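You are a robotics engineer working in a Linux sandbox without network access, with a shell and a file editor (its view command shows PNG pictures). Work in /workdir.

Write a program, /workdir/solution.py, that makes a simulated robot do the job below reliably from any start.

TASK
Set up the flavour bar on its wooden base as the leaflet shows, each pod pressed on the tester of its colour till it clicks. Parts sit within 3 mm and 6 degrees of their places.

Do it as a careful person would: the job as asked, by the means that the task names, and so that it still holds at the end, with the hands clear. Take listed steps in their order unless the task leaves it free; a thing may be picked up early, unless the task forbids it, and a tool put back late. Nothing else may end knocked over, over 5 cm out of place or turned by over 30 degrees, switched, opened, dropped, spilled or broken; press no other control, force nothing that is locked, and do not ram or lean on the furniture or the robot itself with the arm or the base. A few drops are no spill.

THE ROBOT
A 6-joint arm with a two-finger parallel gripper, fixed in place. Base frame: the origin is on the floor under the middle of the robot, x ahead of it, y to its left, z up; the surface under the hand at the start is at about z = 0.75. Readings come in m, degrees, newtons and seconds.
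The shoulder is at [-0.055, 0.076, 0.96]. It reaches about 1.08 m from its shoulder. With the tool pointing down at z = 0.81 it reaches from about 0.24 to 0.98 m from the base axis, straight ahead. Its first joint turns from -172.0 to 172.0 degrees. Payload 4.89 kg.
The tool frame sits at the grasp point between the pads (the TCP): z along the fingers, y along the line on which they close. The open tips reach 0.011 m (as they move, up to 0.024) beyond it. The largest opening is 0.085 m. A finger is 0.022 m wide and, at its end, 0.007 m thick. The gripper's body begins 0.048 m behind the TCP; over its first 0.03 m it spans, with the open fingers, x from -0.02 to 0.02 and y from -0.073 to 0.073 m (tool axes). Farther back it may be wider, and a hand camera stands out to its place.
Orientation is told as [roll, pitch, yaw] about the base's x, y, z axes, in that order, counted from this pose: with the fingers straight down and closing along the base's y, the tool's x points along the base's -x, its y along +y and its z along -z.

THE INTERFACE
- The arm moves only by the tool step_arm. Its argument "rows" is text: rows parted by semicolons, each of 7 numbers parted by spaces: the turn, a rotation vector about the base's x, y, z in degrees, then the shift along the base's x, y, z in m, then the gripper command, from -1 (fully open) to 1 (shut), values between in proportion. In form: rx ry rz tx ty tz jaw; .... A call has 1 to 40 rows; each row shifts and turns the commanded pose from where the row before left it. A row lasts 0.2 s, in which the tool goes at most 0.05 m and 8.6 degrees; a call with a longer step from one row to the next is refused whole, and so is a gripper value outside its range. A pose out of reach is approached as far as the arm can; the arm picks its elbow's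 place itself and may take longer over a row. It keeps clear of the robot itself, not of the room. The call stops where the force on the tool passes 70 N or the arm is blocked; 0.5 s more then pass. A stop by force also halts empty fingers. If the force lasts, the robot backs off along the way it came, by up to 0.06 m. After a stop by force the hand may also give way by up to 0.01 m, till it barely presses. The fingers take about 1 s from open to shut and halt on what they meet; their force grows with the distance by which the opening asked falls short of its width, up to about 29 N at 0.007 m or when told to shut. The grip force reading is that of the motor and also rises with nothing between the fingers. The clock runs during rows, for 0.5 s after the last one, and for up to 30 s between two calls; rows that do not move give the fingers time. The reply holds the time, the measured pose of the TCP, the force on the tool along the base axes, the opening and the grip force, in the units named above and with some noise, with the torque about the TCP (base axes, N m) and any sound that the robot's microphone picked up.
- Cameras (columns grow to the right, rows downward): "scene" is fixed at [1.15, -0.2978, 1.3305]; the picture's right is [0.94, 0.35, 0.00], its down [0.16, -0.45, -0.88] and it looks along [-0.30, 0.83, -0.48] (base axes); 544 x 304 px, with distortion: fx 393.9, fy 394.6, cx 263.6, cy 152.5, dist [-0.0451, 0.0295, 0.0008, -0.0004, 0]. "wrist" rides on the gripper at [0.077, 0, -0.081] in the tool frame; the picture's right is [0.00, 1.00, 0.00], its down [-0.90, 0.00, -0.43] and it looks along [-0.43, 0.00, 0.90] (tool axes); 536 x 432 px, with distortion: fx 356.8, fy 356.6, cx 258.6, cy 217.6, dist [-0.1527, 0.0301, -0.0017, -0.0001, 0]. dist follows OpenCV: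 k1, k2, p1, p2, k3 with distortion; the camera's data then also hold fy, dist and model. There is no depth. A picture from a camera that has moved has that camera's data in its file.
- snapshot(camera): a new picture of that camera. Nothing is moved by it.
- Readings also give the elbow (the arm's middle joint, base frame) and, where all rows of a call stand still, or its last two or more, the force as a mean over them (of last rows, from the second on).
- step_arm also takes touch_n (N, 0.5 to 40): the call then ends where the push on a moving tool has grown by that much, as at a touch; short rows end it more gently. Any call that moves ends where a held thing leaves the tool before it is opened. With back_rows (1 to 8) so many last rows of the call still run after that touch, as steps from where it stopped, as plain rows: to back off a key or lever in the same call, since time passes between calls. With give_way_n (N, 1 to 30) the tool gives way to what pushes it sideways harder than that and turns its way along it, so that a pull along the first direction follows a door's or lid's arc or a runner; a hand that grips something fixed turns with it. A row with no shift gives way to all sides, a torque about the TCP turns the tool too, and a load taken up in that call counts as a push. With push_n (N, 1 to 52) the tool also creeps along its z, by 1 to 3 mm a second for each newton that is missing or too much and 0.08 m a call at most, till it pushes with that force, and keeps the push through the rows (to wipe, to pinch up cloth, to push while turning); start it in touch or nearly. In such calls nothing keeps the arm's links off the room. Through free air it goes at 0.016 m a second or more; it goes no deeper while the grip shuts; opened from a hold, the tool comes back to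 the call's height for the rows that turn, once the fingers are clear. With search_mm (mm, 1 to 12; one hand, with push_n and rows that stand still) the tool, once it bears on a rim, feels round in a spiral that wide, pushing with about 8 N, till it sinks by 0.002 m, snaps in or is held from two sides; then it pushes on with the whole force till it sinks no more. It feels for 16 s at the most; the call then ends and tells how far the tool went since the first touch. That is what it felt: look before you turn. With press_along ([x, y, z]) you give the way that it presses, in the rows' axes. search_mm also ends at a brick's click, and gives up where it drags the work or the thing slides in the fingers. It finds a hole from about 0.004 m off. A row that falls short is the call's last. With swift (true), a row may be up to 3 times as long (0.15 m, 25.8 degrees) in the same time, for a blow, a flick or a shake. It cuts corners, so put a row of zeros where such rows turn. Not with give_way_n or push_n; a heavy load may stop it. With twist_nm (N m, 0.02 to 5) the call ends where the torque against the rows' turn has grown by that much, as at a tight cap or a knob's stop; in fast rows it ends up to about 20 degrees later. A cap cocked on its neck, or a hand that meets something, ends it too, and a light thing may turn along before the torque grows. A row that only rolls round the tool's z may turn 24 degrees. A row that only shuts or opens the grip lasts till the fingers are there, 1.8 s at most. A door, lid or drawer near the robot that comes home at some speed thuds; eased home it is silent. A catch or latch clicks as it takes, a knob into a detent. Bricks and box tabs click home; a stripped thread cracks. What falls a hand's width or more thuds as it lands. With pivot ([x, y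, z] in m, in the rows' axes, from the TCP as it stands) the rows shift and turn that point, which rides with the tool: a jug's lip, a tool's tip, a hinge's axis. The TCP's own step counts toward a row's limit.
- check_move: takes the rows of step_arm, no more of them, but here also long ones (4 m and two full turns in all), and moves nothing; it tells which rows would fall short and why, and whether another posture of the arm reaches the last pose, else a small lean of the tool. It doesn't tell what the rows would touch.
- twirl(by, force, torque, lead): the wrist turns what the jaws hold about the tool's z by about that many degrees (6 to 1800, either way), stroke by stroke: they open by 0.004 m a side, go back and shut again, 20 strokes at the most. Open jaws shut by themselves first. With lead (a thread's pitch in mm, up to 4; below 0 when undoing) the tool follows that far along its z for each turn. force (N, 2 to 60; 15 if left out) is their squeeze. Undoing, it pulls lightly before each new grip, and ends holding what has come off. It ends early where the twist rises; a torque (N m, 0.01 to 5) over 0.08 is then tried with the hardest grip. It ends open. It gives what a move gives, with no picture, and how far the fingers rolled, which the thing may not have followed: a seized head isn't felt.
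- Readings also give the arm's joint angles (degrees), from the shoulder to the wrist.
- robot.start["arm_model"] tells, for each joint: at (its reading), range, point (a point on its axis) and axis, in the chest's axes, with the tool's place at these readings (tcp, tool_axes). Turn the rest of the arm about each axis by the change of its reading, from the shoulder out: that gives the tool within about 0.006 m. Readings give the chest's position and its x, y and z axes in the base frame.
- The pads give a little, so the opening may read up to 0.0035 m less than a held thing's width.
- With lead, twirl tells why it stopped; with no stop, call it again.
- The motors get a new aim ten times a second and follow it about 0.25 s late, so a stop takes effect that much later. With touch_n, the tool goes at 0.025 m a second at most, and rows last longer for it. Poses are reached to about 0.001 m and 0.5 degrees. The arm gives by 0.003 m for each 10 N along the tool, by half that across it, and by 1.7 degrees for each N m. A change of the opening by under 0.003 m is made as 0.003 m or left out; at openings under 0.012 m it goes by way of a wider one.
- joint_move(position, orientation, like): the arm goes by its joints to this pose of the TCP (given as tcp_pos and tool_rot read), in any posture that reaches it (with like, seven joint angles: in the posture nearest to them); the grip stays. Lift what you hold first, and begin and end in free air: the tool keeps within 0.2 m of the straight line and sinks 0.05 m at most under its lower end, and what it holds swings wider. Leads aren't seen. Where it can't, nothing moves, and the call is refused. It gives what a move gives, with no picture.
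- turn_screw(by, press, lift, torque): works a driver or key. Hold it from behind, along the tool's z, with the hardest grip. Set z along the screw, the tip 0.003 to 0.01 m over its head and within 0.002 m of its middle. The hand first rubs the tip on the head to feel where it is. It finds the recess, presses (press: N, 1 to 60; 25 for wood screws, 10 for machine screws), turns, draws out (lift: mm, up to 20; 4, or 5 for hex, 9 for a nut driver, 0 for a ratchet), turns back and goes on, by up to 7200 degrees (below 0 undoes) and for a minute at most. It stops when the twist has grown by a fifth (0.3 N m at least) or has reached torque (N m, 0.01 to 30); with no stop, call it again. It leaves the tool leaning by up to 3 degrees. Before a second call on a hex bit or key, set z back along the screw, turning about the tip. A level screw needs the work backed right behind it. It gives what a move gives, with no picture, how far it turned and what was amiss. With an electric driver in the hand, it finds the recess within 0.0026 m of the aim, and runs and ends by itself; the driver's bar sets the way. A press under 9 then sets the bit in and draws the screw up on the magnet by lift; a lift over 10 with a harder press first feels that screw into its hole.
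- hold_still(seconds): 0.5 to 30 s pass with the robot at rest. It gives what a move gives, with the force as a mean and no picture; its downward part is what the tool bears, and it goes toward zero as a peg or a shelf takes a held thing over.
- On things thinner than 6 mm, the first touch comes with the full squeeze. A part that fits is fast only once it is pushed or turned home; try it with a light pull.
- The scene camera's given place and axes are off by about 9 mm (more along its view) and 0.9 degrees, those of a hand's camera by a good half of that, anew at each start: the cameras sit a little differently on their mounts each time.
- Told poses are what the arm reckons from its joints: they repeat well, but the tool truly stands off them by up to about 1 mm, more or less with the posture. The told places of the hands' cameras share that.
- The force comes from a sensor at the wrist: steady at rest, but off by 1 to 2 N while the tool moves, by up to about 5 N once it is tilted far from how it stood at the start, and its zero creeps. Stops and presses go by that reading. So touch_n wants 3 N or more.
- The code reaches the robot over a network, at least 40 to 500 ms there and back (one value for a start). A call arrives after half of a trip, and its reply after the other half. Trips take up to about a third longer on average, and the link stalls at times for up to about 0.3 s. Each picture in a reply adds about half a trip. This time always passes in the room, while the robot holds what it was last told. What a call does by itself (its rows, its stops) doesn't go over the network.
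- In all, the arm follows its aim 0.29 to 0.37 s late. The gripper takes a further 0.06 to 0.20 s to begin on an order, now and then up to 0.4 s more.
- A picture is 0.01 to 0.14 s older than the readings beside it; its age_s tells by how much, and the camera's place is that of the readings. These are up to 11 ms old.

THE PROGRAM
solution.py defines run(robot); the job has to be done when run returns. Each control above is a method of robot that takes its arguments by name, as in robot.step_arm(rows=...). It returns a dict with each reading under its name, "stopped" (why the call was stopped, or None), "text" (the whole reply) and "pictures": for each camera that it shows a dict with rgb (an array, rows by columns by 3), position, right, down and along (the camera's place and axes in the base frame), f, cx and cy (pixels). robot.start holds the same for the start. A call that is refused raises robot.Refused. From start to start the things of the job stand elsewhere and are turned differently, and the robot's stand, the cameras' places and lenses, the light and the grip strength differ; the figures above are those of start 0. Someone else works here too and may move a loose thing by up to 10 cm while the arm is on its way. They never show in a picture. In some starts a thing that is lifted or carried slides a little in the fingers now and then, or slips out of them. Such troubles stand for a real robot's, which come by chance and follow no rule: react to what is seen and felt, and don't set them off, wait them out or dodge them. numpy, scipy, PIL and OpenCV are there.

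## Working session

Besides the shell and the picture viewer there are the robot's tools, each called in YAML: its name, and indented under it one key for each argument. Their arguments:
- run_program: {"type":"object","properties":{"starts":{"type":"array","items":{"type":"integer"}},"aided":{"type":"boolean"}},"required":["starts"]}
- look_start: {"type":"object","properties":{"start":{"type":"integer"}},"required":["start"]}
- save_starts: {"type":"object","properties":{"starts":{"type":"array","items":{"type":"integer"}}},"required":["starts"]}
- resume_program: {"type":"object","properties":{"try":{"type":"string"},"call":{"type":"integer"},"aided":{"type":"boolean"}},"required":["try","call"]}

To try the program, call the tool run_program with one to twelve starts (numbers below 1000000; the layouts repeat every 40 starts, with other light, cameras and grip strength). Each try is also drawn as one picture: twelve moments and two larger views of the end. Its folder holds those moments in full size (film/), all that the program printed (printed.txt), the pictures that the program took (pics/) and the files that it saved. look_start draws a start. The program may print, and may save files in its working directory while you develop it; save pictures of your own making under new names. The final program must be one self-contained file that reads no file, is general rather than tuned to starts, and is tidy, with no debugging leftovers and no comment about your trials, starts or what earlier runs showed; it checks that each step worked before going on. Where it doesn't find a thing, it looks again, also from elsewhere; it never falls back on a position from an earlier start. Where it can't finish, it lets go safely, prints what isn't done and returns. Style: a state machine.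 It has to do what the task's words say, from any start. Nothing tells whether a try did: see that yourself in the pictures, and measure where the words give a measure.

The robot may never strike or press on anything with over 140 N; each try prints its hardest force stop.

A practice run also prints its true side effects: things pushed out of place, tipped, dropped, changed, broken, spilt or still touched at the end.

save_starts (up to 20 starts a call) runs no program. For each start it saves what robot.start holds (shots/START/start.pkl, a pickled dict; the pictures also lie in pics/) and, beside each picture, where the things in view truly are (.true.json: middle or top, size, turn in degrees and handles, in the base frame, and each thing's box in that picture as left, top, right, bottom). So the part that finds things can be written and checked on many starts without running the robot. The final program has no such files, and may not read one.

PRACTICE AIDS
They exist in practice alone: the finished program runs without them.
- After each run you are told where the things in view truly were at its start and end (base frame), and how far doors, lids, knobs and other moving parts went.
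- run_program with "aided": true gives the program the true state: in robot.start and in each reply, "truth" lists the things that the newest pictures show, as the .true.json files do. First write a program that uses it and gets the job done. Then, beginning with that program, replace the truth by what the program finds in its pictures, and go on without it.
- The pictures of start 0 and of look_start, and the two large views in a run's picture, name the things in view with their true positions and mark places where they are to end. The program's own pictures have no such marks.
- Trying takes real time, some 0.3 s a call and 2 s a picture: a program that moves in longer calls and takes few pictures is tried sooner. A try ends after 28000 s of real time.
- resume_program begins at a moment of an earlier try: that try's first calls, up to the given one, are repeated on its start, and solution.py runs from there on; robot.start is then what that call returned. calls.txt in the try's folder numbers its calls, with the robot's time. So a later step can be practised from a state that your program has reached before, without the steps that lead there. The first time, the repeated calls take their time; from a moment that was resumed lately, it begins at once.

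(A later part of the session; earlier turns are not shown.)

```bash
cd /workdir && cat src/p6_job.py
```

```text
# ------------------------------------------------------------------ the job

ORDER = ("plate", "tester", "pod", "post", "header")
MOST_TRIES = 15
MOST_SECONDS = 3000
SURVEYED = [apply(turn("z", bearing), (0.8, 0, TABLE_Z)) for bearing in (35, 15, 55, -10, 80, -40)]
CALIBRATION_VIEWS = (((-110, -80, -50), (0, 10, -10)), ((-30, 0), (-25, -15)),
                     ((30, 0), (25, 15, 5, -5)), ((110, 80, 50), (-15, 0, 10)))  # yaws, pitches
AROUND = (((0, -25, 25), (10, 0, -10)), ((60, 40, 20), (-10, 0, -20)), ((-60, -40, -20), (-10, 0, -20)))
PROBES = np.array([(0, 0), (1, 0), (-1, 0), (0, 1), (0, -1), (2, 0), (-2, 0),
                   (1, 1), (-1, 1), (1, -1), (-1, -1)]) * (0.0015, 0.0012)
TOUCH = 4.0
SLOW = 0.0015  # the length of a row where a touch has to be gentle
TOUCH_GAP = 0.001  # how far the hand stands back after a touch
STOP = 4.0  # what it costs to put a part down on the way and take it anew


class Job:
    """The state machine. Each state is a method that returns the next state."""

    def __init__(self, robot):
        self.arm, self.scene = Arm(robot), Scene()
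        self.planner = Planner(Kinematics(robot.start), self.scene.things)
        base, parts = self.scene.base, self.scene.parts
        self.places = {}
        for kind in ORDER:
            seats = ([(t, t.sockets[0]) for t in parts if t.kind == "tester"] if kind == "pod"
                     else [(base, s) for s in base.sockets if s.kind == kind])
            self.places.update(zip([p for p in parts if p.kind == kind], seats))
        self.done, self.clicked = set(), set()
        self.tries, self.presses, self.nudges = Counter(), Counter(), Counter()
        self.barred, self.shunned = ({part: [] for part in parts} for _ in range(2))
        self.last_seen, self.felt = {}, {}
        self.part = self.plan = self.goal = self.origin = self.gripped = self.views = self.sights = None
        self.resume = self.survey
        self.misses, self.unladen, self.squared, self.reviewed = 0, 0.0, False, False

    def run(self):
        state = self.survey
        while state is not None:
            try:
                state = state()
            except (Trouble, ValueError, self.arm.robot.Refused) as trouble:
                print(f"{self.part.name if self.part else 'looking round'}: {trouble}")
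                state = None if state in (self.retire, self.recover) else self.recover
        missing = [part.name for part in self.scene.parts if part not in self.done]
        print("Not done: " + ", ".join(missing) if missing else "The flavour bar is set up.")

    # ---- helpers

    @property
    def held(self):
        return self.part if self.part is not None and self.part.holder is self.scene.hand else None

    def at_home(self, part):
        return (part.holder, part.socket) == self.places[part]

    def lose(self, part):
        """Forget a part's pose, and that of what it carries, but not where to look first."""
        for thing in [t for t in self.scene.parts if t.known and t.rides_on(part)][::-1]:
            self.last_seen[thing] = thing.pose[:3, 3]
            self.done.discard(thing)
            thing.put(None)

    def look(self):
        self.scene.hand.put(self.arm.pose)
        return self.arm.snapshot(self.scene.lens)

    def rise(self, most, way=UP):
        """Back straight out, as far as the arm reaches, to be clear before any move to the side."""
        for share in (1.0, 0.6, 0.3):
            out = shift(way * most * share) @ self.arm.aim
            if self.planner.kin.spare([out]) > 0.0005:
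                return self.arm.follow(line(self.arm.aim, out)[1:])

    def go(self, poses, slack=0.0):
        """Go to the first of the poses to which there is a free way."""
        for pose in itertools.islice(poses, 6):
            legs = self.planner.path(self.arm.aim, pose, self.arm.opening, self.held, slack)
            if legs is not None:
                return self.arm.travel(legs)
        raise Trouble("there is no free way")

    def look_at(self, point, distance, yaws=(0, -25, 25), pitches=(10, 0, -10, -20, -30, -40)):
        wanted = self.planner.views(point, distance, self.arm.opening, self.held, yaws, pitches)
        others = self.planner.views(point, distance, self.arm.opening, self.held, (0, -40, 40), range(10, -60, -10))
        self.go(itertools.chain(itertools.islice(wanted, 3), others))
        return self.look()

    def find_holder(self, holder):
        """Look at the base or a rack; if it has been moved, from farther, from the sides and all over the table."""
        for distance, yaws in ((0.28, (0, -25, 25)), (0.42, (0, -25, 25)), (0.35, (50, 25)), (0.35, (-50, -25))):
            view = self.look_at(holder.pose[:3, 3], distance, yaws)
            if self.scene.track(view, holder):
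                return view
        for point in SURVEYED:
            if self.scene.discover(self.look_at(point, 0.48), holder, point, 0.42):
                view = self.look_at(holder.pose[:3, 3], 0.28)
                if self.scene.track(view, holder):
                    return view
        raise Trouble(f"the {holder.name} is not to be seen")

    def find_room(self):
        """A bare spot of the table in front of the base."""
        centre = self.scene.base.pose[:3, 3] * (1, 1, 0)
        centre = centre - 0.24 * unit(centre) + UP * TABLE_Z
        for yaws, pitches in AROUND:
            spot, room = bare_spot(self.look_at(centre, 0.4, yaws, pitches), self.scene.things, centre)
            if room > min(self.part.size.max() / 2 + 0.03, 0.08):
                return spot
        raise Trouble("there is no room on the table")

    def homes(self, part):
        """The part's place on the bar; turned round, or leaning for the sake of reach, at a cost."""
        holder, socket = self.places[part]
        seat = part.seat(socket)
        goals = []
        for flip in (0, 180):
            cost = 0.0 if not flip or part.kind in ("pod", "post") else 3.0
            goals.append(Goal(holder, socket, seat @ turn("z", flip), socket.depth, cost))
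            if part.kind == "header":
                depth = 0.016
                foot = shift(0, 0, depth / 2 - part.size[2] / 2)
                goals += [Goal(holder, socket, seat @ shift(0, 0, socket.depth - depth) @ foot @ turn("x", lean)
                               @ inv(foot) @ turn("z", flip), depth, cost + 2.0) for lean in (-3, 3)]
        return goals

    def rack_stops(self, part):
        """The free sockets of the racks in which a loose part can be stood, to be taken from above."""
        free = self.scene.free_sockets(part.kind, self.scene.racks) if part.socket is None else []
        return [Goal(rack, socket, part.seat(socket) @ turn("z", flip), socket.depth, STOP)
                for rack, socket in free for flip in (0, 180)]

    def other_stops(self, part, spot):
        """The ways to put a part down so that it can be taken on, mostly on a spot of the table."""
        before, stops, goals = part.pose, [], []

        def on_table(R, cost):
            return Goal(None, None, shift(spot - UP * part.lowest(R)) @ R, 0.0, cost)

        on_edge = abs(before[2, 0]) > 0.7 and not part.thin
        for yaw in heading(spot) + np.arange(0, 360, 45):
            stops.append(on_table(turn("z", yaw) @ turn("x", 90) @ turn("z", 90 * on_edge), STOP))
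            if not part.thin:
                stops.append(on_table(turn("z", yaw), 2 * STOP))
        if part.kind == "header":  # on its end in its slot
            for (rack, slot), x, end in itertools.product(
                    self.scene.free_sockets("header", self.scene.racks), (-0.05, 0.05), (-90, 90)):
                local = shift(slot.x + x, slot.y, part.size[0] / 2 - slot.depth) @ turn("y", end)
                stops.append(Goal(rack, None, local, slot.depth, STOP))
        for stop in stops:
            part.pose = stop.pose
            onward = self.planner.plan(part, self.homes(part) + self.rack_stops(part))
            if onward is not None:
                goals += [stop._replace(local=stop.local @ turn("z", flip), cost=stop.cost + onward.cost) for flip in (0, 180)]
        part.pose = before
        face = before[:3, 1] * np.sign(before[2, 1])  # as a last resort: aslant, to settle by itself
        aslant = turn(unit(np.cross(face, UP + 1e-6)), max(0.0, tilt_of(face) - 40)) @ shift(-before[:3, 3]) @ before
        return goals + [on_table(turn("z", yaw) @ aslant, 8 * STOP) for yaw in range(0, 360, 30)]

    def target(self):
        """The pose at which the held part is to end; the header goes by the posts as they stand."""
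        base = self.scene.base
        posts = sorted((t for t in self.scene.riders(base) if t.kind == "post"), key=lambda t: t.socket.x)
        if self.part.kind != "header" or self.goal.holder is not base:
            return self.goal.pose
        left, right = (apply(t.local, UP * t.size[2] / 2) for t in posts)
        mouth = shift(self.goal.socket.x, self.goal.socket.y, self.goal.socket.z)
        return base.pose @ shift((left + right) / 2) @ turn("z", heading(right - left)) @ inv(mouth) @ self.goal.local

    def way_in(self):
        """The tool's pose with the held part at its goal, and the direction from which it comes."""
        T = self.target()
        return T @ inv(self.part.local), way_up(T)

    def stand(self):
        """The nearest pose of the held flat part on a level top: beside its slot, or else on a rack."""
        part, goal, grasp = self.part, self.goal, self.plan.grasp
        poses = [shift(UP * goal.depth) @ self.target() @ shift(0, side, 0) for side in (0.008, -0.008)]
        if part.kind == "header" and goal.holder is self.scene.base:
            poses = [rack.pose @ shift(0, -0.02, part.size[2] / 2) @ turn("z", flip)
                     for rack in self.scene.racks for flip in (0, 180)]
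        obstacles = self.planner.obstacles([part])
        poses = [T for T in poses if self.planner.handling(part, T, grasp, LEAST_OPENING, 0.02, obstacles)[0] > 0]
        return min(poses, key=lambda T: stride(to_coords(self.arm.aim), to_coords(T @ grasp.local)), default=None)

    def short(self):
        """How far the held part still is from its goal."""
        home, axis = self.way_in()
        return axis @ (self.arm.pose[:3, 3] - home[:3, 3])

    def rest_on_rim(self):
        """The held part has touched the rim of its goal, which tells how far down it hangs in the fingers."""
        self.scene.hand.put(self.arm.pose)
        rim = self.part.lowest(self.target()) + self.goal.depth + TOUCH_GAP
        self.part.pose = shift(UP * (rim - self.part.lowest())) @ self.part.pose

    @property
    def slipped(self):
        return self.arm.opening < 0.4 * self.plan.grasp.width

    @property
    def by_faces(self):
        """Whether the part is a flat one, held by its faces, between which it swings at a light push."""
        return self.plan.grasp.width < 0.005

    @property
    def askew(self):
        """Whether a flat part may hang too far out of true to go into its slot."""
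        if not self.by_faces or self.squared or not self.goal.depth:
            return False
        moved = np.greater(apart(self.part.local, self.gripped), (0.0025, 2.5)).any()
        return moved or self.misses > 0 or self.origin.socket is None

    def check_grip(self):
        if self.slipped:
            raise Trouble("it has slipped out of the fingers")

    # ---- states: looking round

    def survey(self):
        holders = [self.scene.base] + self.scene.racks
        for point in SURVEYED:
            view = self.look_at(point, 0.48 + 0.04 * (self.tries[None] % 3))
            for holder in holders:
                if not holder.known:
                    self.scene.discover(view, holder, point, 0.42)
            if all(holder.known for holder in holders):
                self.resume = self.calibrate
                return self.calibrate
        raise Trouble("the base and the racks were not all found")

    def calibrate(self):
        scene, base = self.scene, self.scene.base
        views, poses = [], []
        for distance, yaws, pitches in [(0.4, (0, -25, 25), (10, 0, -10))] + [(0.24, *v) for v in CALIBRATION_VIEWS]:
            view = self.look_at(base.pose[:3, 3], distance + 0.01 * self.tries[None], yaws, pitches)
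            if not scene.refine([view], base, GUESSED) and not scene.discover(view, base, base.pose[:2, 3], 0.13):
                base.put(None)
                self.resume = self.survey
                raise Trouble("the base is not where it was seen")
            views.append(view)
            poses.append(base.pose)
        poses = calibrate(views, poses, base, scene.things)
        if max(apart(T, base.pose)[0] for T in poses) > 0.002:
            scene.lens.mount = np.zeros(6)
            base.pose = poses[-1]
            raise Trouble("the views of the base do not agree")
        self.resume = self.take_stock
        return self.take_stock

    def take_stock(self):
        for rack in self.scene.racks:
            try:
                self.scene.take_stock(self.find_holder(rack), rack)
            except Trouble:
                rack.put(None)
                self.resume = self.survey
                raise
        self.resume = self.next_part
        return self.next_part

    # ---- states: finding a part

    def next_part(self):
        def ready(part):
            if part.kind == "header":
                return all(p in self.done for p in self.scene.parts if p.kind == "post")
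            return part.kind != "pod" or self.places[part][0] in self.done

        left = [p for p in self.scene.parts if p not in self.done and self.tries[p] < MOST_TRIES and ready(p)]
        self.part = min(left, key=lambda p: (ORDER.index(p.kind), self.tries[p] // 3, p.socket is None), default=None)
        if self.arm.reply["clock"] > MOST_SECONDS:
            return self.retire
        if self.part is None:
            return self.review
        return self.locate if self.part.socket else self.inspect if self.part.known else self.search

    def locate(self):
        """Make sure of a part that should stand in a socket."""
        part = self.part
        view = self.find_holder(part.root)
        for closer in AROUND[1:] + (None,):
            if self.scene.refine_socketed([view], part, self.at_home(part)):
                return self.judge if self.at_home(part) else self.choose_grasp
            if closer:
                view = self.look_at(part.pose[:3, 3], 0.18 + part.size.max(), *closer)
        self.lose(part)
        raise Trouble("it is not in its socket")

    def search(self):
        """Look round from three sides: where the part was last, then round the racks and the base."""
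        part, scene = self.part, self.scene
        points = [self.last_seen[part]] if part in self.last_seen else []
        points += [holder.pose[:3, 3] for holder in scene.racks + [scene.base]]
        wider = 0.04 * (self.tries[part] % 3)
        for point in points:
< truncated lines 298-374 >
...arm.aim)
        arm.glide(shift(UP * (above[2, 3] - arm.aim[2, 3])) @ arm.aim)
        self.tries[part] += 1
        self.lose(part)
        return self.next_part

    def approach(self):
        part, plan, scene = self.part, self.plan, self.scene
        before = part.pose
        tool = leaning(part, plan.grasp.lean) @ plan.grasp.local
        self.arm.set_opening(plan.opening)
        self.go([shift(way_out(tool) * self.planner.stand_off(part, before, tool, plan.opening)) @ tool])
        views = [self.look()]
        if part.socket is not None:
            seen = scene.confirm(views[0], part.root) and scene.refine_socketed(views, part)
        else:
            seen = scene.still_there(views[0], part, self.sights)
        if not seen and part.socket is None:
            self.barred[part].append(plan.grasp)
            self.lose(part)
        if not seen or not np.less(apart(before, part.pose), (0.004, 6)).all():
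            raise Trouble("it is no longer where it was")
        return self.grasp

    def grasp(self):
        part, grasp, arm = self.part, self.plan.grasp, self.arm
        tool = leaning(part, grasp.lean) @ grasp.local
        out = way_out(tool)
        arm.glide(shift(out * (out @ (arm.aim[:3, 3] - tool[:3, 3]) - STAND_OFF / 2)) @ tool)
        flat = lies_flat(part)  # then the fingertips have to be right down on what it lies on
        touched = arm.feel(shift(-0.008 * flat * UP) @ tool, TOUCH + 1)
        if touched and out @ (arm.pose[:3, 3] - tool[:3, 3]) > 0.0035:
            self.barred[part].append(grasp)
            raise Trouble("the fingers met something")
        if touched and flat:
            arm.follow([shift(-0.0012 * UP) @ arm.aim])
        self.unladen = arm.reply["contact_force"][2]
        arm.set_opening(0.0)
        if flat:
            arm.aim = arm.pose
        if not max(0.0015, grasp.width - 0.0036) < arm.opening < grasp.width + 0.002:
            self.barred[part].append(grasp)
            if part.socket is None and self.slipped:
                self.shunned[part].append(part.pose)
                self.lose(part)
            arm.set_opening(self.plan.opening)
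            raise Trouble("the fingers did not close on it")
        self.misses = self.presses[part] = 0
        self.felt.pop(part, None)
        self.shunned[part].clear()
        self.gripped = twist(untwist(inv(arm.aim) @ tool) * (1, 0, 1, 0, 1, 0)) @ inv(grasp.local)
        self.origin = Goal(part.holder, part.socket, part.local, part.socket.depth if part.socket else 0.0, 20.0)
        return self.lift

    def lift(self):
        """Lift the part; out of a socket first only a little, as it may bind there and take its holder along."""
        part, arm, grasp = self.part, self.arm, self.plan.grasp
        if part.socket is not None and tilt_of(part.local[:3, 2]) > 2.5:
            righted = upright(part, grasp.lean) @ inv(self.gripped)
            if self.planner.kin.spare([righted]) > 0.001:
                arm.glide(righted, 0.004)
        start = arm.aim
        axis = way_up(start @ self.gripped)
        if part.socket is not None:
            trial = 0.007 if self.tries[part] < 2 else self.origin.depth + 0.004  # it may just be a tight fit
            arm.glide(shift(axis * trial) @ start, 0.004)
            if arm.reply["contact_force"][2] < self.unladen - 2.8:
                arm.glide(start, 0.003)
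                arm.set_opening(self.plan.opening)
                self.barred[part].append(grasp)
                raise Trouble("it binds in its socket")
        self.scene.hand.put(arm.aim)
        self.scene.lifted = -arm.aim[2, :3]
        part.put(self.gripped, self.scene.hand)
        arm.glide(shift(axis * (self.origin.depth + HOVER + 0.004)) @ start, 0.006)
        if part.kind == "header":  # if it swings, its far end dips
            self.rise(0.015)
        return self.carry

    # ---- states: setting a part

    def carry(self):
        part, planner = self.part, self.planner
        self.check_grip()
        goals = [self.origin]
        if self.misses < 3:
            goals = [self.plan.goal] + self.homes(part) + goals
        grasp = self.plan.grasp if self.by_faces else self.plan.grasp._replace(local=inv(part.local))
        obstacles = planner.obstacles([part])
        self.goal = next((g for g in goals if planner.handling(
            part, g.pose, grasp, self.plan.opening, g.depth, obstacles)[0] > -0.001), self.origin)
        self.views, self.squared = [], False
        if self.goal.holder is not None:
            home, axis = self.way_in()
            inward = -unit(np.r_[home[:2, 3], 0])
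            lookouts = [shift(axis * (self.goal.depth + HOVER + rise) + inward * back) @ home
                        for rise, back in ((0.07, 0), (0.07, 0.03), (0.04, 0.02), (0.05, 0.06), (0.02, 0.03), (0, 0))]
            lookouts = [T for T in lookouts if planner.kin.spare([T]) > 0.001]
            self.go(sorted(lookouts, key=lambda T: planner.gap(
                [T], self.arm.opening, obstacles, part.solids(part.local)) < 0.01))
            self.check_grip()
            self.views = [self.look()]
            root = self.goal.holder.root
            before = root.pose
            if not self.scene.refine_held(self.views[0], part, self.misses > 0):
                return self.set_down
            if not self.scene.confirm(self.views[0], root):
                self.find_holder(root)
            if apart(before, root.pose)[0] > 0.01:
                raise Trouble(f"the {root.name} has been moved")
        return self.aim

    def aim(self):
        part, goal, scene = self.part, self.goal, self.scene
        for _ in range(4):
            if self.askew:
                break
            home, axis = self.way_in()
            hover = shift(axis * (goal.depth + HOVER)) @ home
            higher = shift(axis * 0.016) @ hover  # the last bit is felt, as the part may hang lower than it looks
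            if self.short() > goal.depth + HOVER + 0.016 and self.planner.kin.spare([higher]) > 0.001:
                self.go([higher, hover])
                if self.arm.feel(hover, TOUCH):
                    self.check_grip()
                    self.rest_on_rim()
                    self.arm.glide(shift(axis * HOVER) @ self.arm.aim)
            else:
                self.go([hover])
            self.check_grip()
            view = self.look()
            if not self.squared and not scene.refine_held(view, part, self.misses > 0):
                return self.set_down
            if goal.holder is not None:
                if not scene.confirm(view, goal.holder.root) and self.misses == 0:
                    raise Trouble(f"the {goal.holder.root.name} is no longer where it was")
                for support in scene.riders(goal.holder.root):
                    if support is goal.holder or (support.kind, part.kind) == ("post", "header"):
                        scene.refine_socketed(self.views + [view], support)
            if np.less(apart(home, self.way_in()[0]), (0.002, 1.5)).all():
                break
        return self.square_up if self.askew else self.insert if goal.depth else self.lay

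    def square_up(self):
        """A flat part may have slid and swung: let it settle on its edge between the fingers, and take it anew."""
        part, arm, scene = self.part, self.arm, self.scene
        self.squared = True
        stand = self.stand()
        if stand is None:
            return self.aim
        tool = stand @ self.plan.grasp.local
        if self.short() < self.goal.depth + 0.045:
            self.rise(0.045)
        self.go((shift(UP * rise) @ tool for rise in (0.06, 0.045, 0.034)), slack=0.015)
        touched = arm.feel(shift(-0.01 * UP) @ tool, 2 * TOUCH)
        self.check_grip()
        if not touched or arm.pose[2, 3] > tool[2, 3] + 0.022:
            raise Trouble("it does not come to stand on its edge")
        arm.set_opening(LEAST_OPENING)
        arm.feel(tool, TOUCH)
        arm.set_opening(0.0)
        self.check_grip()
        scene.hand.put(arm.aim)
        part.pose = stand
        arm.glide(shift(UP * HOVER) @ arm.aim)
        scene.refine_squared(self.look(), part)
        self.gripped = part.local
        return self.aim

    def lay(self):
        self.arm.feel(shift(-0.008 * UP) @ self.way_in()[0], TOUCH)
        self.check_grip()
        return self.release

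    def insert(self):
        """Feel the part into its socket; where it meets the rim, try a little to each side."""
        arm, depth = self.arm, self.goal.depth
        home, axis = self.way_in()
        across = unit(home[:3, 1] - axis * (axis @ home[:3, 1]))
        beyond = 0.0 if self.goal.socket and depth < self.goal.socket.depth else 0.006
        rim, clear = depth, depth + HOVER - 0.003
        arm.heard = ""
        for a, b in PROBES:
            aside = a * np.cross(across, axis) + b * across
            arm.glide(shift(aside + axis * clear) @ home)
            end = shift(aside - axis * beyond) @ home
            touched = arm.feel(end, TOUCH, SLOW if self.squared else 2 * SLOW)
            self.check_grip()
            if self.short() < rim - (0.006 if self.by_faces else min(0.0035, 0.4 * depth)):
                break
            rim, clear = max(depth, self.short() - TOUCH_GAP), self.short() + 0.005
            arm.glide(shift(axis * 0.005) @ arm.aim)
            if self.by_faces and not self.squared:
                return self.square_up
        else:
            raise Trouble("it does not go in")
        for force in (8.0, 14.0):
            if touched and self.short() > rim - depth + 0.003:
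                touched = arm.feel(end, force)
        amiss = self.by_faces and beyond and not touched  # it has swung aside instead of reaching the bottom
        if self.short() > 0.005:
            self.scene.refine_held(self.look(), self.part, True)
            astray = np.linalg.norm(np.cross(axis, (arm.pose @ self.part.local @ inv(self.target()))[:3, :3] @ axis))
            amiss = self.short() > max(0.005, depth - 0.007) or astray > 0.06
        if amiss:
            arm.glide(shift(axis * (depth + HOVER - self.short())) @ arm.aim, 0.006)
            raise Trouble("it sticks on the way in")
        return self.release

    def release(self):
        part, goal, arm = self.part, self.goal, self.arm
        pose = arm.aim @ part.local
        arm.set_opening(self.plan.opening)
        self.reviewed = False
        self.last_seen[part] = pose[:3, 3]
        part.put(*((goal.local, goal.holder, goal.socket) if goal.socket else (pose,)))
        if "snap" in arm.heard and self.at_home(part):
            self.clicked.add(part)
        away = self.planner.stand_off(part, pose, arm.aim, self.plan.opening)
        arm.glide(shift(way_out(arm.aim) * away) @ arm.aim, 0.008)
        if not self.at_home(part):
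            self.tries[part] += 1
            self.barred[part].clear()
            return self.next_part
        return self.check

    def check(self):
        views = [self.look()]
        self.scene.confirm(views[0], self.scene.base)
        return self.judge if self.scene.refine_socketed(views, self.part, released=True) else self.locate

    def judge(self):
        part = self.part
        proud = self.felt.get(part, part.local[2, 3] - part.seat(part.socket)[2, 3])
        silent = part.kind == "pod" and part not in self.clicked
        if (silent or proud > 0.002) and self.presses[part] < 2:
            return self.press
        if proud > 0.003:
            self.tries[part] += 1
            return self.choose_grasp if self.tries[part] < MOST_TRIES else self.next_part
        self.done.add(part)
        return self.next_part

    def press(self):
        """Push the part home with the shut fingertips, a pod till it clicks, and feel how high it stands."""
        part, arm = self.part, self.arm
        self.presses[part] += 1
        axis = part.holder.pose[:3, 2]
        top = apply(part.pose, UP * part.size[2] / 2)
        proud = part.local[2, 3] - part.seat(part.socket)[2, 3]
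        tool = self.planner.pushing(part, top, axis, -0.004 * axis)
        if tool is None:
            raise Trouble("its top can't be reached")
        arm.set_opening(0.0)
        self.go([shift(axis * STAND_OFF) @ tool])
        arm.heard = ""
        end = shift(-(0.008 + max(proud, 0)) * axis) @ tool
        if not arm.feel(end, TOUCH):
            raise Trouble("the fingertips missed it")
        for force in (15.0, 28.0, 40.0, 52.0) if part.kind == "pod" else (8.0 * self.presses[part],):
            arm.push([arm.aim] * 8, force, -axis)
            if "snap" in arm.heard:
                self.clicked.add(part)
                break
        arm.glide(shift(axis * (0.008 + 0.0006 * force)) @ arm.aim)
        arm.feel(end, TOUCH)
        self.felt[part] = proud + axis @ (arm.pose[:3, 3] - tool[:3, 3]) - TOUCH_GAP
        arm.glide(shift(axis * STAND_OFF) @ tool)
        return self.check

    # ---- states: trouble and the end

    def recover(self):
        """Back away, with the part if it is still in the fingers, and take up the job again."""
        part, arm = self.part, self.arm
        self.tries[part] += 1
        self.misses += 1
        self.scene.hand.put(arm.pose)
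        self.rise(0.05, UP if self.held else way_out(arm.aim))
        if self.held and self.slipped:
            self.lose(part)
            return self.search
        if self.held:
            return self.carry if self.misses < 6 else self.set_down
        if part is None and self.tries[None] >= MOST_TRIES:
            return self.retire
        return self.resume

    def set_down(self):
        """Lower the part over bare table, or where it is if that fails, till it touches, and let go."""
        part, arm = self.part, self.arm
        if self.misses < 8:
            self.rise(0.08)
            spot = self.find_room()
            self.go(shift(spot + UP * rise - T[:3, 3]) @ T for rise in (0.2, 0.26)
                    for T in (arm.aim, turn("z", heading(spot)) @ DOWN_TOOL))
        self.scene.hand.put(arm.pose)
        arm.feel(shift(UP * (TABLE_Z - part.lowest() - 0.01)) @ arm.aim, TOUCH)
        self.lose(part)
        arm.set_opening(self.plan.opening)
        raise Trouble("it was set down")

    def review(self):
        """Look over the whole bar once more, and go back to what is not seen in its place."""
        scene = self.scene
        if self.reviewed:
            return self.retire
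        self.reviewed = True
        self.find_holder(scene.base)
        centre = scene.base.pose[:3, 3] + UP * 0.06
        views = [self.look_at(centre, 0.3, yaws, (-20, -10, -30)) for yaws in ((45, 25), (-45, -25))]
        self.done = {part for part in self.done
                     if any(scene.refine_socketed([view], part, released=True) for view in views)}
        return self.next_part

    def retire(self):
        if self.scene.base.known:
            self.look_at(self.scene.base.pose[:3, 3], 0.4)


def run(robot):
    Job(robot).run()
```

```bash
cd /workdir && sed -n 288,380p src/p6_job.py
```

```text
        self.lose(part)
        raise Trouble("it is not in its socket")

    def search(self):
        """Look round from three sides: where the part was last, then round the racks and the base."""
        part, scene = self.part, self.scene
        points = [self.last_seen[part]] if part in self.last_seen else []
        points += [holder.pose[:3, 3] for holder in scene.racks + [scene.base]]
        wider = 0.04 * (self.tries[part] % 3)
        for point in points:
            point = np.r_[point[:2], TABLE_Z + 0.4 * part.size[2]]
            views = [self.look_at(point, 0.31 + wider + 0.4 * part.size.max(), *side) for side in AROUND]
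            for holder in scene.racks + [scene.base]:
                for view in [v for v in views if v.within(v.project(holder.pose[:3, 3]), 120)][:1]:
                    scene.track(view, holder)
            for other in scene.parts:
                if not other.known and other.kind == part.kind:
                    scene.seek(views, other, self.shunned[other])
            if part.known:
                return self.inspect if part.socket is None else self.locate
        self.shunned[part].clear()
        self.tries[part] += 2
        raise Trouble("it is not to be seen")

    def inspect(self):
        """Measure a loose part from near by; the last look is at the side that bears its marks."""
        part, scene, before = self.part, self.scene, self.part.pose
        centre, distance = before[:3, 3], 0.14 + part.size.max()
        swing = 15 * (self.tries[part] % 3 == 2)
        views = self.sights = [self.look_at(centre, distance, (25 - swing, 0), (20 - swing, 10, 0, -10)),
                               self.look_at(centre, distance, (-50 - swing, -25), (-10, -20))]
        result = scene.measure(views, part)[0]
        if result.score < 0.8 or part.kind in MARKS:
            face = part.pose[:3, MARKS.get(part.kind, (1,))[0]]
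            yaw = (heading(face) - heading(centre) + 90) % 180 - 90 if abs(face[2]) < 0.7 else 70
            views.append(self.look_at(centre, distance, (yaw, 0.7 * yaw, 0.4 * yaw), (-20, -30, -10)))
            result = scene.measure(views, part)[0]
        if result.score < 0.75 and scene.seek(views, part, self.shunned[part]):
            if part.socket is not None:
                return self.locate
            result = scene.measure(views, part)[0]
        if not part.known or result.score < SURE + 0.08 * (part.kind == "post"):
            self.shunned[part].append(before)
            self.last_seen.setdefault(part, centre)
            part.put(None)
            raise Trouble("it is not where it was seen")
        return self.choose_grasp

    # ---- states: taking a part

    def choose_grasp(self):
        part = self.part
        self.plan = self.planner.plan(part, self.homes(part) + self.rack_stops(part), self.barred[part])
        if self.plan is None and part.socket is not None:
            self.barred[part].clear()
            raise Trouble("there is no way to take it")
        return self.choose_stop if self.plan is None else self.approach

    def choose_stop(self):
        """A loose part can't be stood up as it lies: plan to lay it better first."""
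        part = self.part
        self.plan = self.planner.plan(part, self.other_stops(part, self.find_room()), self.barred[part])
        return self.nudge if self.plan is None else self.approach

    def nudge(self):
        """Shift a loose part out from its neighbours with the fingertips, in another way each time."""
        part, arm, count = self.part, self.arm, self.nudges[self.part]
        self.barred[part].clear()
        kinds = self.planner.nudges(part)
        if not kinds:
            self.shunned[part].append(part.pose)
            self.lose(part)
            raise Trouble("there is no room to take it")
        ways = kinds[count // 2 % len(kinds)]
        tool, travel, pressing = ways[2 * count % len(ways) if count > 2 else 0]
        self.nudges[part] += 1
        above = shift(UP * self.planner.stand_off(part, part.pose, tool, 0.0)) @ tool
        arm.set_opening(0.0)
        self.go([above])
        if not self.scene.still_there(self.look(), part, self.sights):
            raise Trouble("it is no longer where it was")
        arm.feel(shift(UP * -0.006 * pressing) @ tool, TOUCH)
        if pressing:
            arm.push([arm.aim] * 4 + line(arm.aim, shift(travel) @ arm.aim, 0.003), 5.0, -UP)
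        else:
            arm.feel(shift(travel) @ arm.aim, TOUCH + 1)
            arm.glide(shift(-0.004 * unit(travel)) @ arm.aim)
        arm.glide(shift(UP * (above[2, 3] - arm.aim[2, 3])) @ arm.aim)
        self.tries[part] += 1
        self.lose(part)
        return self.next_part

    def approach(self):
```

```bash
cd /workdir && cat src/p4_scene.py src/p5_arm.py
```

```text
# ------------------------------------------------------------------ knowing where things are

SEEN = 0.45  # the share of a thing's edges that has to agree with the picture
SURE = 0.6  # the same, for a part to count as set
CLEAR = 0.7  # the same, for there to be no need to look any further
REACH = 1.06

# How far a pose may be off, along and about its three axes.
GUESSED = (0.007, 0.007, 0.004, 1.0, 1.0, 2.5)
TRACKED = (0.002, 0.002, 0.001, 0.2, 0.2, 1.0)
SOCKETED = (0.0007, 0.0005, 0.0005, 1.0, 1.0, 1.0)
RELEASED = (0.001, 0.001, 0.004, 1.5, 1.5, 1.5)
LEANING = (0.001, 0.001, 0.0007, 4.0, 4.0, 1.5)
LYING = (0.002, 0.002, 0.0015, 3.0, 3.0, 4.0)
RESTING = (0.004, 0.004, 0.0012, 1.2, 1.2, 6.0)
PROPPED = (0.006, 0.006, 0.006, 5.0, 5.0, 2.0)
STILL = (0.001, 0.001, 0.0007, 1.0, 1.0, 2.0)
GRIPPED = (0.0008, 0.0006, 0.0004, 0.3, 0.5, 0.3)
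SLID = (0.0008, 0.0006, 0.002, 0.3, 3.0, 0.3)
SQUARED = (0.0015, 0.0006, 0.0004, 0.3, 0.3, 0.3)
SLIPPING = (0.008, 0.0006, 0.008, 0.3, 14.0, 0.3)


class Scene:
    """The things of the job, and what the pictures tell about their poses."""

    def __init__(self):
        self.lens = Lens()
        self.lifted = UP  # the way down, in the tool's axes, as the held part was lifted
        self.hand, self.base = Thing("hand"), Thing("base")
        self.racks = [Thing("tester rack"), Thing("plate rack")]
        self.parts = [Thing(kind, flavour) for kind in ("plate", "tester", "pod") for flavour in FLAVOURS]
        self.parts += [Thing("post"), Thing("post"), Thing("header")]
        self.things = [self.hand, self.base] + self.racks + self.parts
        for rack in self.racks:
            for socket in rack.sockets:
                if socket.kind != "pod":
                    stand_in = Thing(socket.kind)
                    stand_in.put(stand_in.seat(socket), rack, socket)
                    self.things.append(stand_in)

    def riders(self, holder):
        return [t for t in self.things if t.holder is holder]

    def refine(self, views, thing, spread, frame=None, least=SEEN):
        """Fit a thing's pose anew. False, with nothing changed, if the pictures don't show it there."""
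        result = fit(views, thing, self.things, spread, frame)
        if result.score >= least:
            thing.pose = result.pose
        return result.score >= least

    def discover(self, view, holder, centre, radius):
        """Look for the base or a rack, in any place and turn, round a point."""
        before, options = holder.local, []
        holder.put(self.rest(holder))
        for likeliness, T in candidates(view, holder, self.things, holder.pose, centre, radius):
            holder.put(T)
            result = fit([view], holder, self.things, GUESSED)
            holder.put(result.pose)
            shown = colour_match(view, holder, self.things)
            if result.score >= SEEN and result.count >= 25:
                options.append((result.score + shown + 0.5 * likeliness, shown, result.pose))
        _, shown, best = max(options, key=lambda option: option[0], default=(0.0, 0.0, None))
        holder.put(best if shown > 0.3 else before)
        return shown > 0.3

    def free_sockets(self, kind, holders):
        return [(holder, socket) for holder in holders if holder.known for socket in holder.sockets
                if socket.kind == kind and socket not in [t.socket for t in self.riders(holder)]]

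    def seek(self, views, part, shunned=()):
        """Look for a part in the free sockets of its kind and anywhere else, but not at the shunned poses."""
        options, guesses = [], [(0.5, part.pose)] if part.known else []
        part.put(None)
        holders = [t for t in self.things if t.known and t.root is not self.hand]
        for holder, socket in self.free_sockets(part.kind, holders):
            part.put(part.seat(socket), holder, socket)
            if max(colour_match(view, part, self.things) for view in views) > 0.35:
                result = self.fit_socketed(views, part, RELEASED)
                part.pose = result.pose
                if result.score >= SURE:
                    options.append((self.evidence(views, part, result) + 0.8 * result.score, part.local, holder, socket))
        part.put(None)
        for merit, T in guesses + sightings(views, part, self.things):
            if merit > 0.42 and np.hypot(*T[:2, 3]) < REACH and not any(apart(T, S)[0] < 0.006 for S in shunned):
                part.put(T)
                result, evidence = self.measure(views, part, thorough=False)
                if result.score >= SEEN and evidence > 0.6:
                    options.append((evidence + merit, part.pose, None, None))
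        part.put(*max(options, key=lambda option: option[0], default=(0.0, None))[1:])
        return part.known

    def evidence(self, views, part, result):
        """How much speaks for a fitted part: its edges, its colours and its marks, and that there is room for it."""
        marks = sum(right_way_up(view, part, self.things) for view in views)
        colours = np.mean([0.5 * colour_match(view, part, self.things) - (part.flavour is not None) * spill(view, part)
                           for view in views])
        others = stack([s for t in self.things if t.known and not t.rides_on(part) for s in t.solids()])
        overlap = -min(part.lowest() - TABLE_Z, box_gaps(*stack(part.solids()), *others).min()) * (part.socket is None)
        return result.score + colours + np.clip(marks, -0.2, 0.2) - 0.3 * ramp(overlap, 0.002, 0.008)

    def rest(self, holder):
        """The pose of the base or a rack on the mat, unturned at the origin."""
        return shift(0, 0, TABLE_Z + MAT + holder.boxes[0].size[2])

    def confirm(self, view, holder, least=SEEN):
        """Fit the base or a rack anew where it was. The racks stand level on the mat."""
        if holder in self.racks:
            T = holder.pose
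            holder.pose = shift(*T[:2, 3], 0) @ turn("z", heading(T[:, 0])) @ self.rest(holder)
        return self.refine([view], holder, TRACKED, least=least)

    def track(self, view, holder):
        """Find the base or a rack again, where it was or near there; one socket off, it would still fit fairly."""
        if self.confirm(view, holder, CLEAR):
            return True
        before = holder.pose
        if self.discover(view, holder, before[:2, 3], 0.13) and np.less(apart(before, holder.pose), (0.003, 1.5)).all():
            holder.pose = before
        return self.confirm(view, holder)

    def take_stock(self, view, rack):
        """Tell by colour which part stands in which of the rack's sockets."""
        stand_ins = [t for t in self.riders(rack) if t not in self.parts]
        matches = []
        for socket in rack.sockets:
            others = [t for t in self.things if t.socket is not socket]
            for k, part in enumerate(self.parts):
                if part.kind == socket.kind and not part.known:
                    probe = Thing(part.kind, part.flavour)
                    probe.put(probe.seat(socket), rack, socket)
                    matches.append((colour_match(view, probe, others + [probe]), k, socket))
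        for stand_in in stand_ins:
            self.things.remove(stand_in)
        for match, k, socket in sorted(matches, reverse=True):
            part = self.parts[k]
            if match > 0.25 and not part.known and socket not in [t.socket for t in self.riders(rack)]:
                part.put(part.seat(socket), rack, socket)

    def fit_socketed(self, views, part, spread):
        """Fit a part in its socket: upright if it can be, else leaning as far as the play allows."""
        before = part.local
        part.local = part.seat(part.socket) @ turn("z", 180 * (before[0, 0] < 0))
        foot = part.pose @ shift(0, 0, 0.006 - part.size[2] / 2)
        upright = fit(views, part, self.things, spread, foot)
        if upright.score >= CLEAR:
            return upright
        options = [fit(views, part, self.things, LEANING, foot)]
        if tilt_of(before[:3, 2]) > 2:
            seat, part.local = part.local, before
            options.append(fit(views, part, self.things, SOCKETED, foot))
            part.local = seat
        leaning = max(options, key=lambda result: result.score)
        return leaning if leaning.score > max(SURE, upright.score + 0.15) else upright

    def refine_socketed(self, views, part, released=False):
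        """Fit a part that stands in a socket, where it may stand proud if just released."""
        result = self.fit_socketed(views, part, RELEASED if released else SOCKETED)
        if result.score >= (SURE if released else SEEN):
            part.pose = result.pose
        return result.score >= (SURE if released else SEEN)

    def guesses(self, part, T):
        """A pose of a loose part, and those near it in which it lies propped or flat, with spread and likeliness."""
        def level(normal, axis):
            normal = normal * np.sign(normal[2])
            upright = unit(UP - axis * axis[2])
            angle = np.degrees(np.arctan2(np.linalg.norm(np.cross(normal, upright)), normal @ upright))
            return turn(unit(np.cross(normal, upright)), angle) @ shift(-T[:3, 3]) @ T

        found, floor = [(T, LYING, 0.0)], TABLE_Z + MAT / 2
        for holder in [self.base] + self.racks:
            if holder.known and np.less(abs(apply(inv(holder.pose), T[:3, 3])), holder.size / 2 + UP).all():
                floor = holder.pose[2, 3]
        for k in np.nonzero(abs(T[2, :3]) > 0.5)[0]:
            R = level(T[:3, k], 0 * UP)
            if abs(floor - part.lowest(R) - T[2, 3]) < 0.015:
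                found.append((shift(*T[:2, 3], floor - part.lowest(R)) @ R, RESTING, 0.1))
            if k != 2 and part.kind in ("tester", "post"):
                found.append((shift(T[:3, 3]) @ level(T[:3, k], T[:3, 2]), PROPPED, 0.06))
        return found

    def best_fit(self, views, part, changes):
        """Fit a loose part from each of some changes of its pose. The best fit and its merit."""
        middle, results = shift(part.boxes[0].centre), []
        for T in [part.pose @ middle @ change @ inv(middle) for change in changes]:
            for part.pose, spread, likeliness in self.guesses(part, T):
                result = fit(views, part, self.things, spread, None if spread is PROPPED else shift(part.pose[:3, 3]))
                part.pose = result.pose
                likeliness += 0.05 * result.pose[2, 2] * (part.kind != "pod")
                results.append((result, self.evidence(views, part, result) + likeliness))
        result, merit = max(results, key=lambda r: r[1])
        part.pose = result.pose
        return result, merit

    def measure(self, views, part, thorough=True):
        """Fit a loose part, and tell apart its like sides and its two ends."""
        quarter = {"plate": "y", "pod": "x", "post": "z"}.get(part.kind)
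        alike = [turn(quarter or "z", side) @ turn("y", end) for side in (0, 90)[:1 + bool(quarter)] for end in (0, 180)]
        turns = [turn("z", a) for a in (0, -20, 20, -45, 45)] + [turn(k, a) for k in "xy" for a in (-12, 12)]
        slides = [shift(np.eye(3)[part.size.argmax()] * s * part.size.max()) for s in (-0.08, 0.08)]
        best = self.best_fit(views, part, alike)
        for _ in range(3 * thorough):
            self.best_fit(views, part, turns + slides)
            last, best = best, max(best, self.best_fit(views, part, alike), key=lambda r: r[1])
            part.pose = best[0].pose
            if best[1] < last[1] + 0.02:
                break
        return best

    def still_there(self, view, part, earlier):
        """Whether a new picture shows a loose part where the earlier ones did; its pose is fitted to them all."""
        frame = shift(part.pose[:3, 3])
        result = fit([view], part, self.things, STILL, frame)
        return (result.score >= SEEN - 0.08 or result.count < 12) and self.refine(earlier + [view], part, STILL, frame)

    def refine_squared(self, view, part):
        """Fit a flat part that was taken anew as it stood on its edge, along which it may have shifted."""
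        before, options = part.pose, []
        for along in (0, -0.003, 0.003, -0.006, 0.006):
            part.pose = before @ shift(along, 0, 0)
            result = fit([view], part, self.things, SQUARED)
            options.append((result.score - 0.3 * end_doubt(view, part, result.pose) - 25 * abs(along), result))
        best = max(options, key=lambda option: option[0])[1]
        part.pose = best.pose if best.score >= 0.3 else before

    def refine_held(self, view, part, suspect=False):
        """Fit the part in the fingers, where it may have slid down and swung. False if there is no telling."""
        def judged(spread, frame, doubt):
            result = fit([view], part, self.things, spread, frame)
            doubt = max(doubt, 0.25 * (apart(before, result.pose)[1] > 10))
            return result.score - doubt - 0.3 * part.thin * end_doubt(view, part, result.pose), result

        before = part.pose
        options = [judged(GRIPPED, view.tool, 0.0)]
        ways = [np.degrees(np.arctan2(down[0], down[2])) for down in (self.lifted, -view.tool[2])]
        slides = (0.002,) if part.kind == "header" else (0.002, 0.008, 0.014, 0.02)  # the header slides along the view
        for way, slide in itertools.product(ways[:1 + (np.ptp(ways) > 10)], slides):
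            frame = view.tool @ PADS @ turn("y", way)
            part.pose = shift(frame[:3, 2] * slide) @ before
            options.append(judged(SLID, frame, (0.04 if suspect else 0.1) + 3 * slide))
        part.pose = before
        options.append(judged(SLIPPING, view.tool, 0.35 if part.thin else 0.2))
        best = max(options, key=lambda option: option[0])[1]
        if best.score >= SEEN:
            part.pose = best.pose
        return best.score >= 0.27 or options[0][1].count < 12


# ------------------------------------------------------------------ moving


class Trouble(Exception):
    """A step did not go as planned."""


class Arm:
    """Sends rows to the robot and keeps count of the pose that it has been told."""

    def __init__(self, robot):
        self.robot, self.reply = robot, robot.start
        self.aim, self.jaw = self.pose, 1 - 2 * self.opening / MAX_OPENING
        self.heard = ""

    @property
    def pose(self):
        T = shift(np.array(self.reply["tcp_pos"], float))
        T[:3, :3] = Rotation.from_euler("xyz", self.reply["tool_rot"], degrees=True).as_matrix()
        return T @ DOWN_TOOL

    @property
    def opening(self):
        return max(0.0, self.reply["gripper_width"])

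    def follow(self, poses, **options):
        """Go through the poses, one a row. True if the call ran to its end."""
        for first in range(0, len(poses), 40):
            rows = []
            for T in poses[first:first + 40]:
                rows.append(np.r_[untwist(T @ inv(self.aim))[3:], T[:3, 3] - self.aim[:3, 3], np.clip(self.jaw, -1, 1)])
                self.aim = rigid(T)
            text = ";".join(" ".join(f"{v:.6f}" for v in row) for row in rows)
            self.reply = self.robot.step_arm(rows=text, **options)
            self.heard += " " + str(self.reply.get("heard", ""))
            if self.reply["stopped"] or any(key.startswith("out of reach") for key in self.reply):
                self.aim = self.pose
                return False
        return True

    def settle(self):
        """In free air the arm stands where it was told: correct the count by the reading."""
        error = untwist(inv(self.aim) @ self.pose)
        lost = np.linalg.norm(error[:3]) > 0.002 or np.linalg.norm(error[3:]) > 1
        self.aim = self.aim @ twist(error * (1.0 if lost else 0.3))

    def travel(self, legs):
        poses = [T for leg in legs for T in leg[1:] + leg[-1:]]
        if not self.follow(poses):
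            raise Trouble(self.reply["stopped"] or "a pose was out of reach")
        if np.linalg.norm(self.reply["contact_force"]) > 10:
            raise Trouble("the hand has met something on its way")
        self.settle()

    def glide(self, goal, step=0.012):
        self.travel([line(self.aim, goal, step)])

    def feel(self, goal, force, step=0.003):
        """Go straight on until the goal or a touch. True at a touch."""
        start = self.aim
        if self.follow(line(start, goal, step)[1:], touch_n=force):
            return False
        way = unit(goal[:3, 3] - start[:3, 3])
        if self.reply["stopped"] and "as much as was asked" in self.reply["stopped"]:
            self.aim = shift(way * (way @ (self.pose[:3, 3] - start[:3, 3]))) @ start
        return True

    def push(self, poses, force, direction):
        """Go through the poses while pressing along a direction."""
        self.follow(poses, push_n=force, press_along=[float(v) for v in direction])
        self.aim = self.pose

    def set_opening(self, opening):
        self.jaw = 1 - 2 * opening / MAX_OPENING
        self.follow([self.aim])

    def snapshot(self, lens):
        picture = self.robot.snapshot(camera="wrist")["pictures"]["wrist"]
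        return View(picture, lens, self.pose, self.opening)
```

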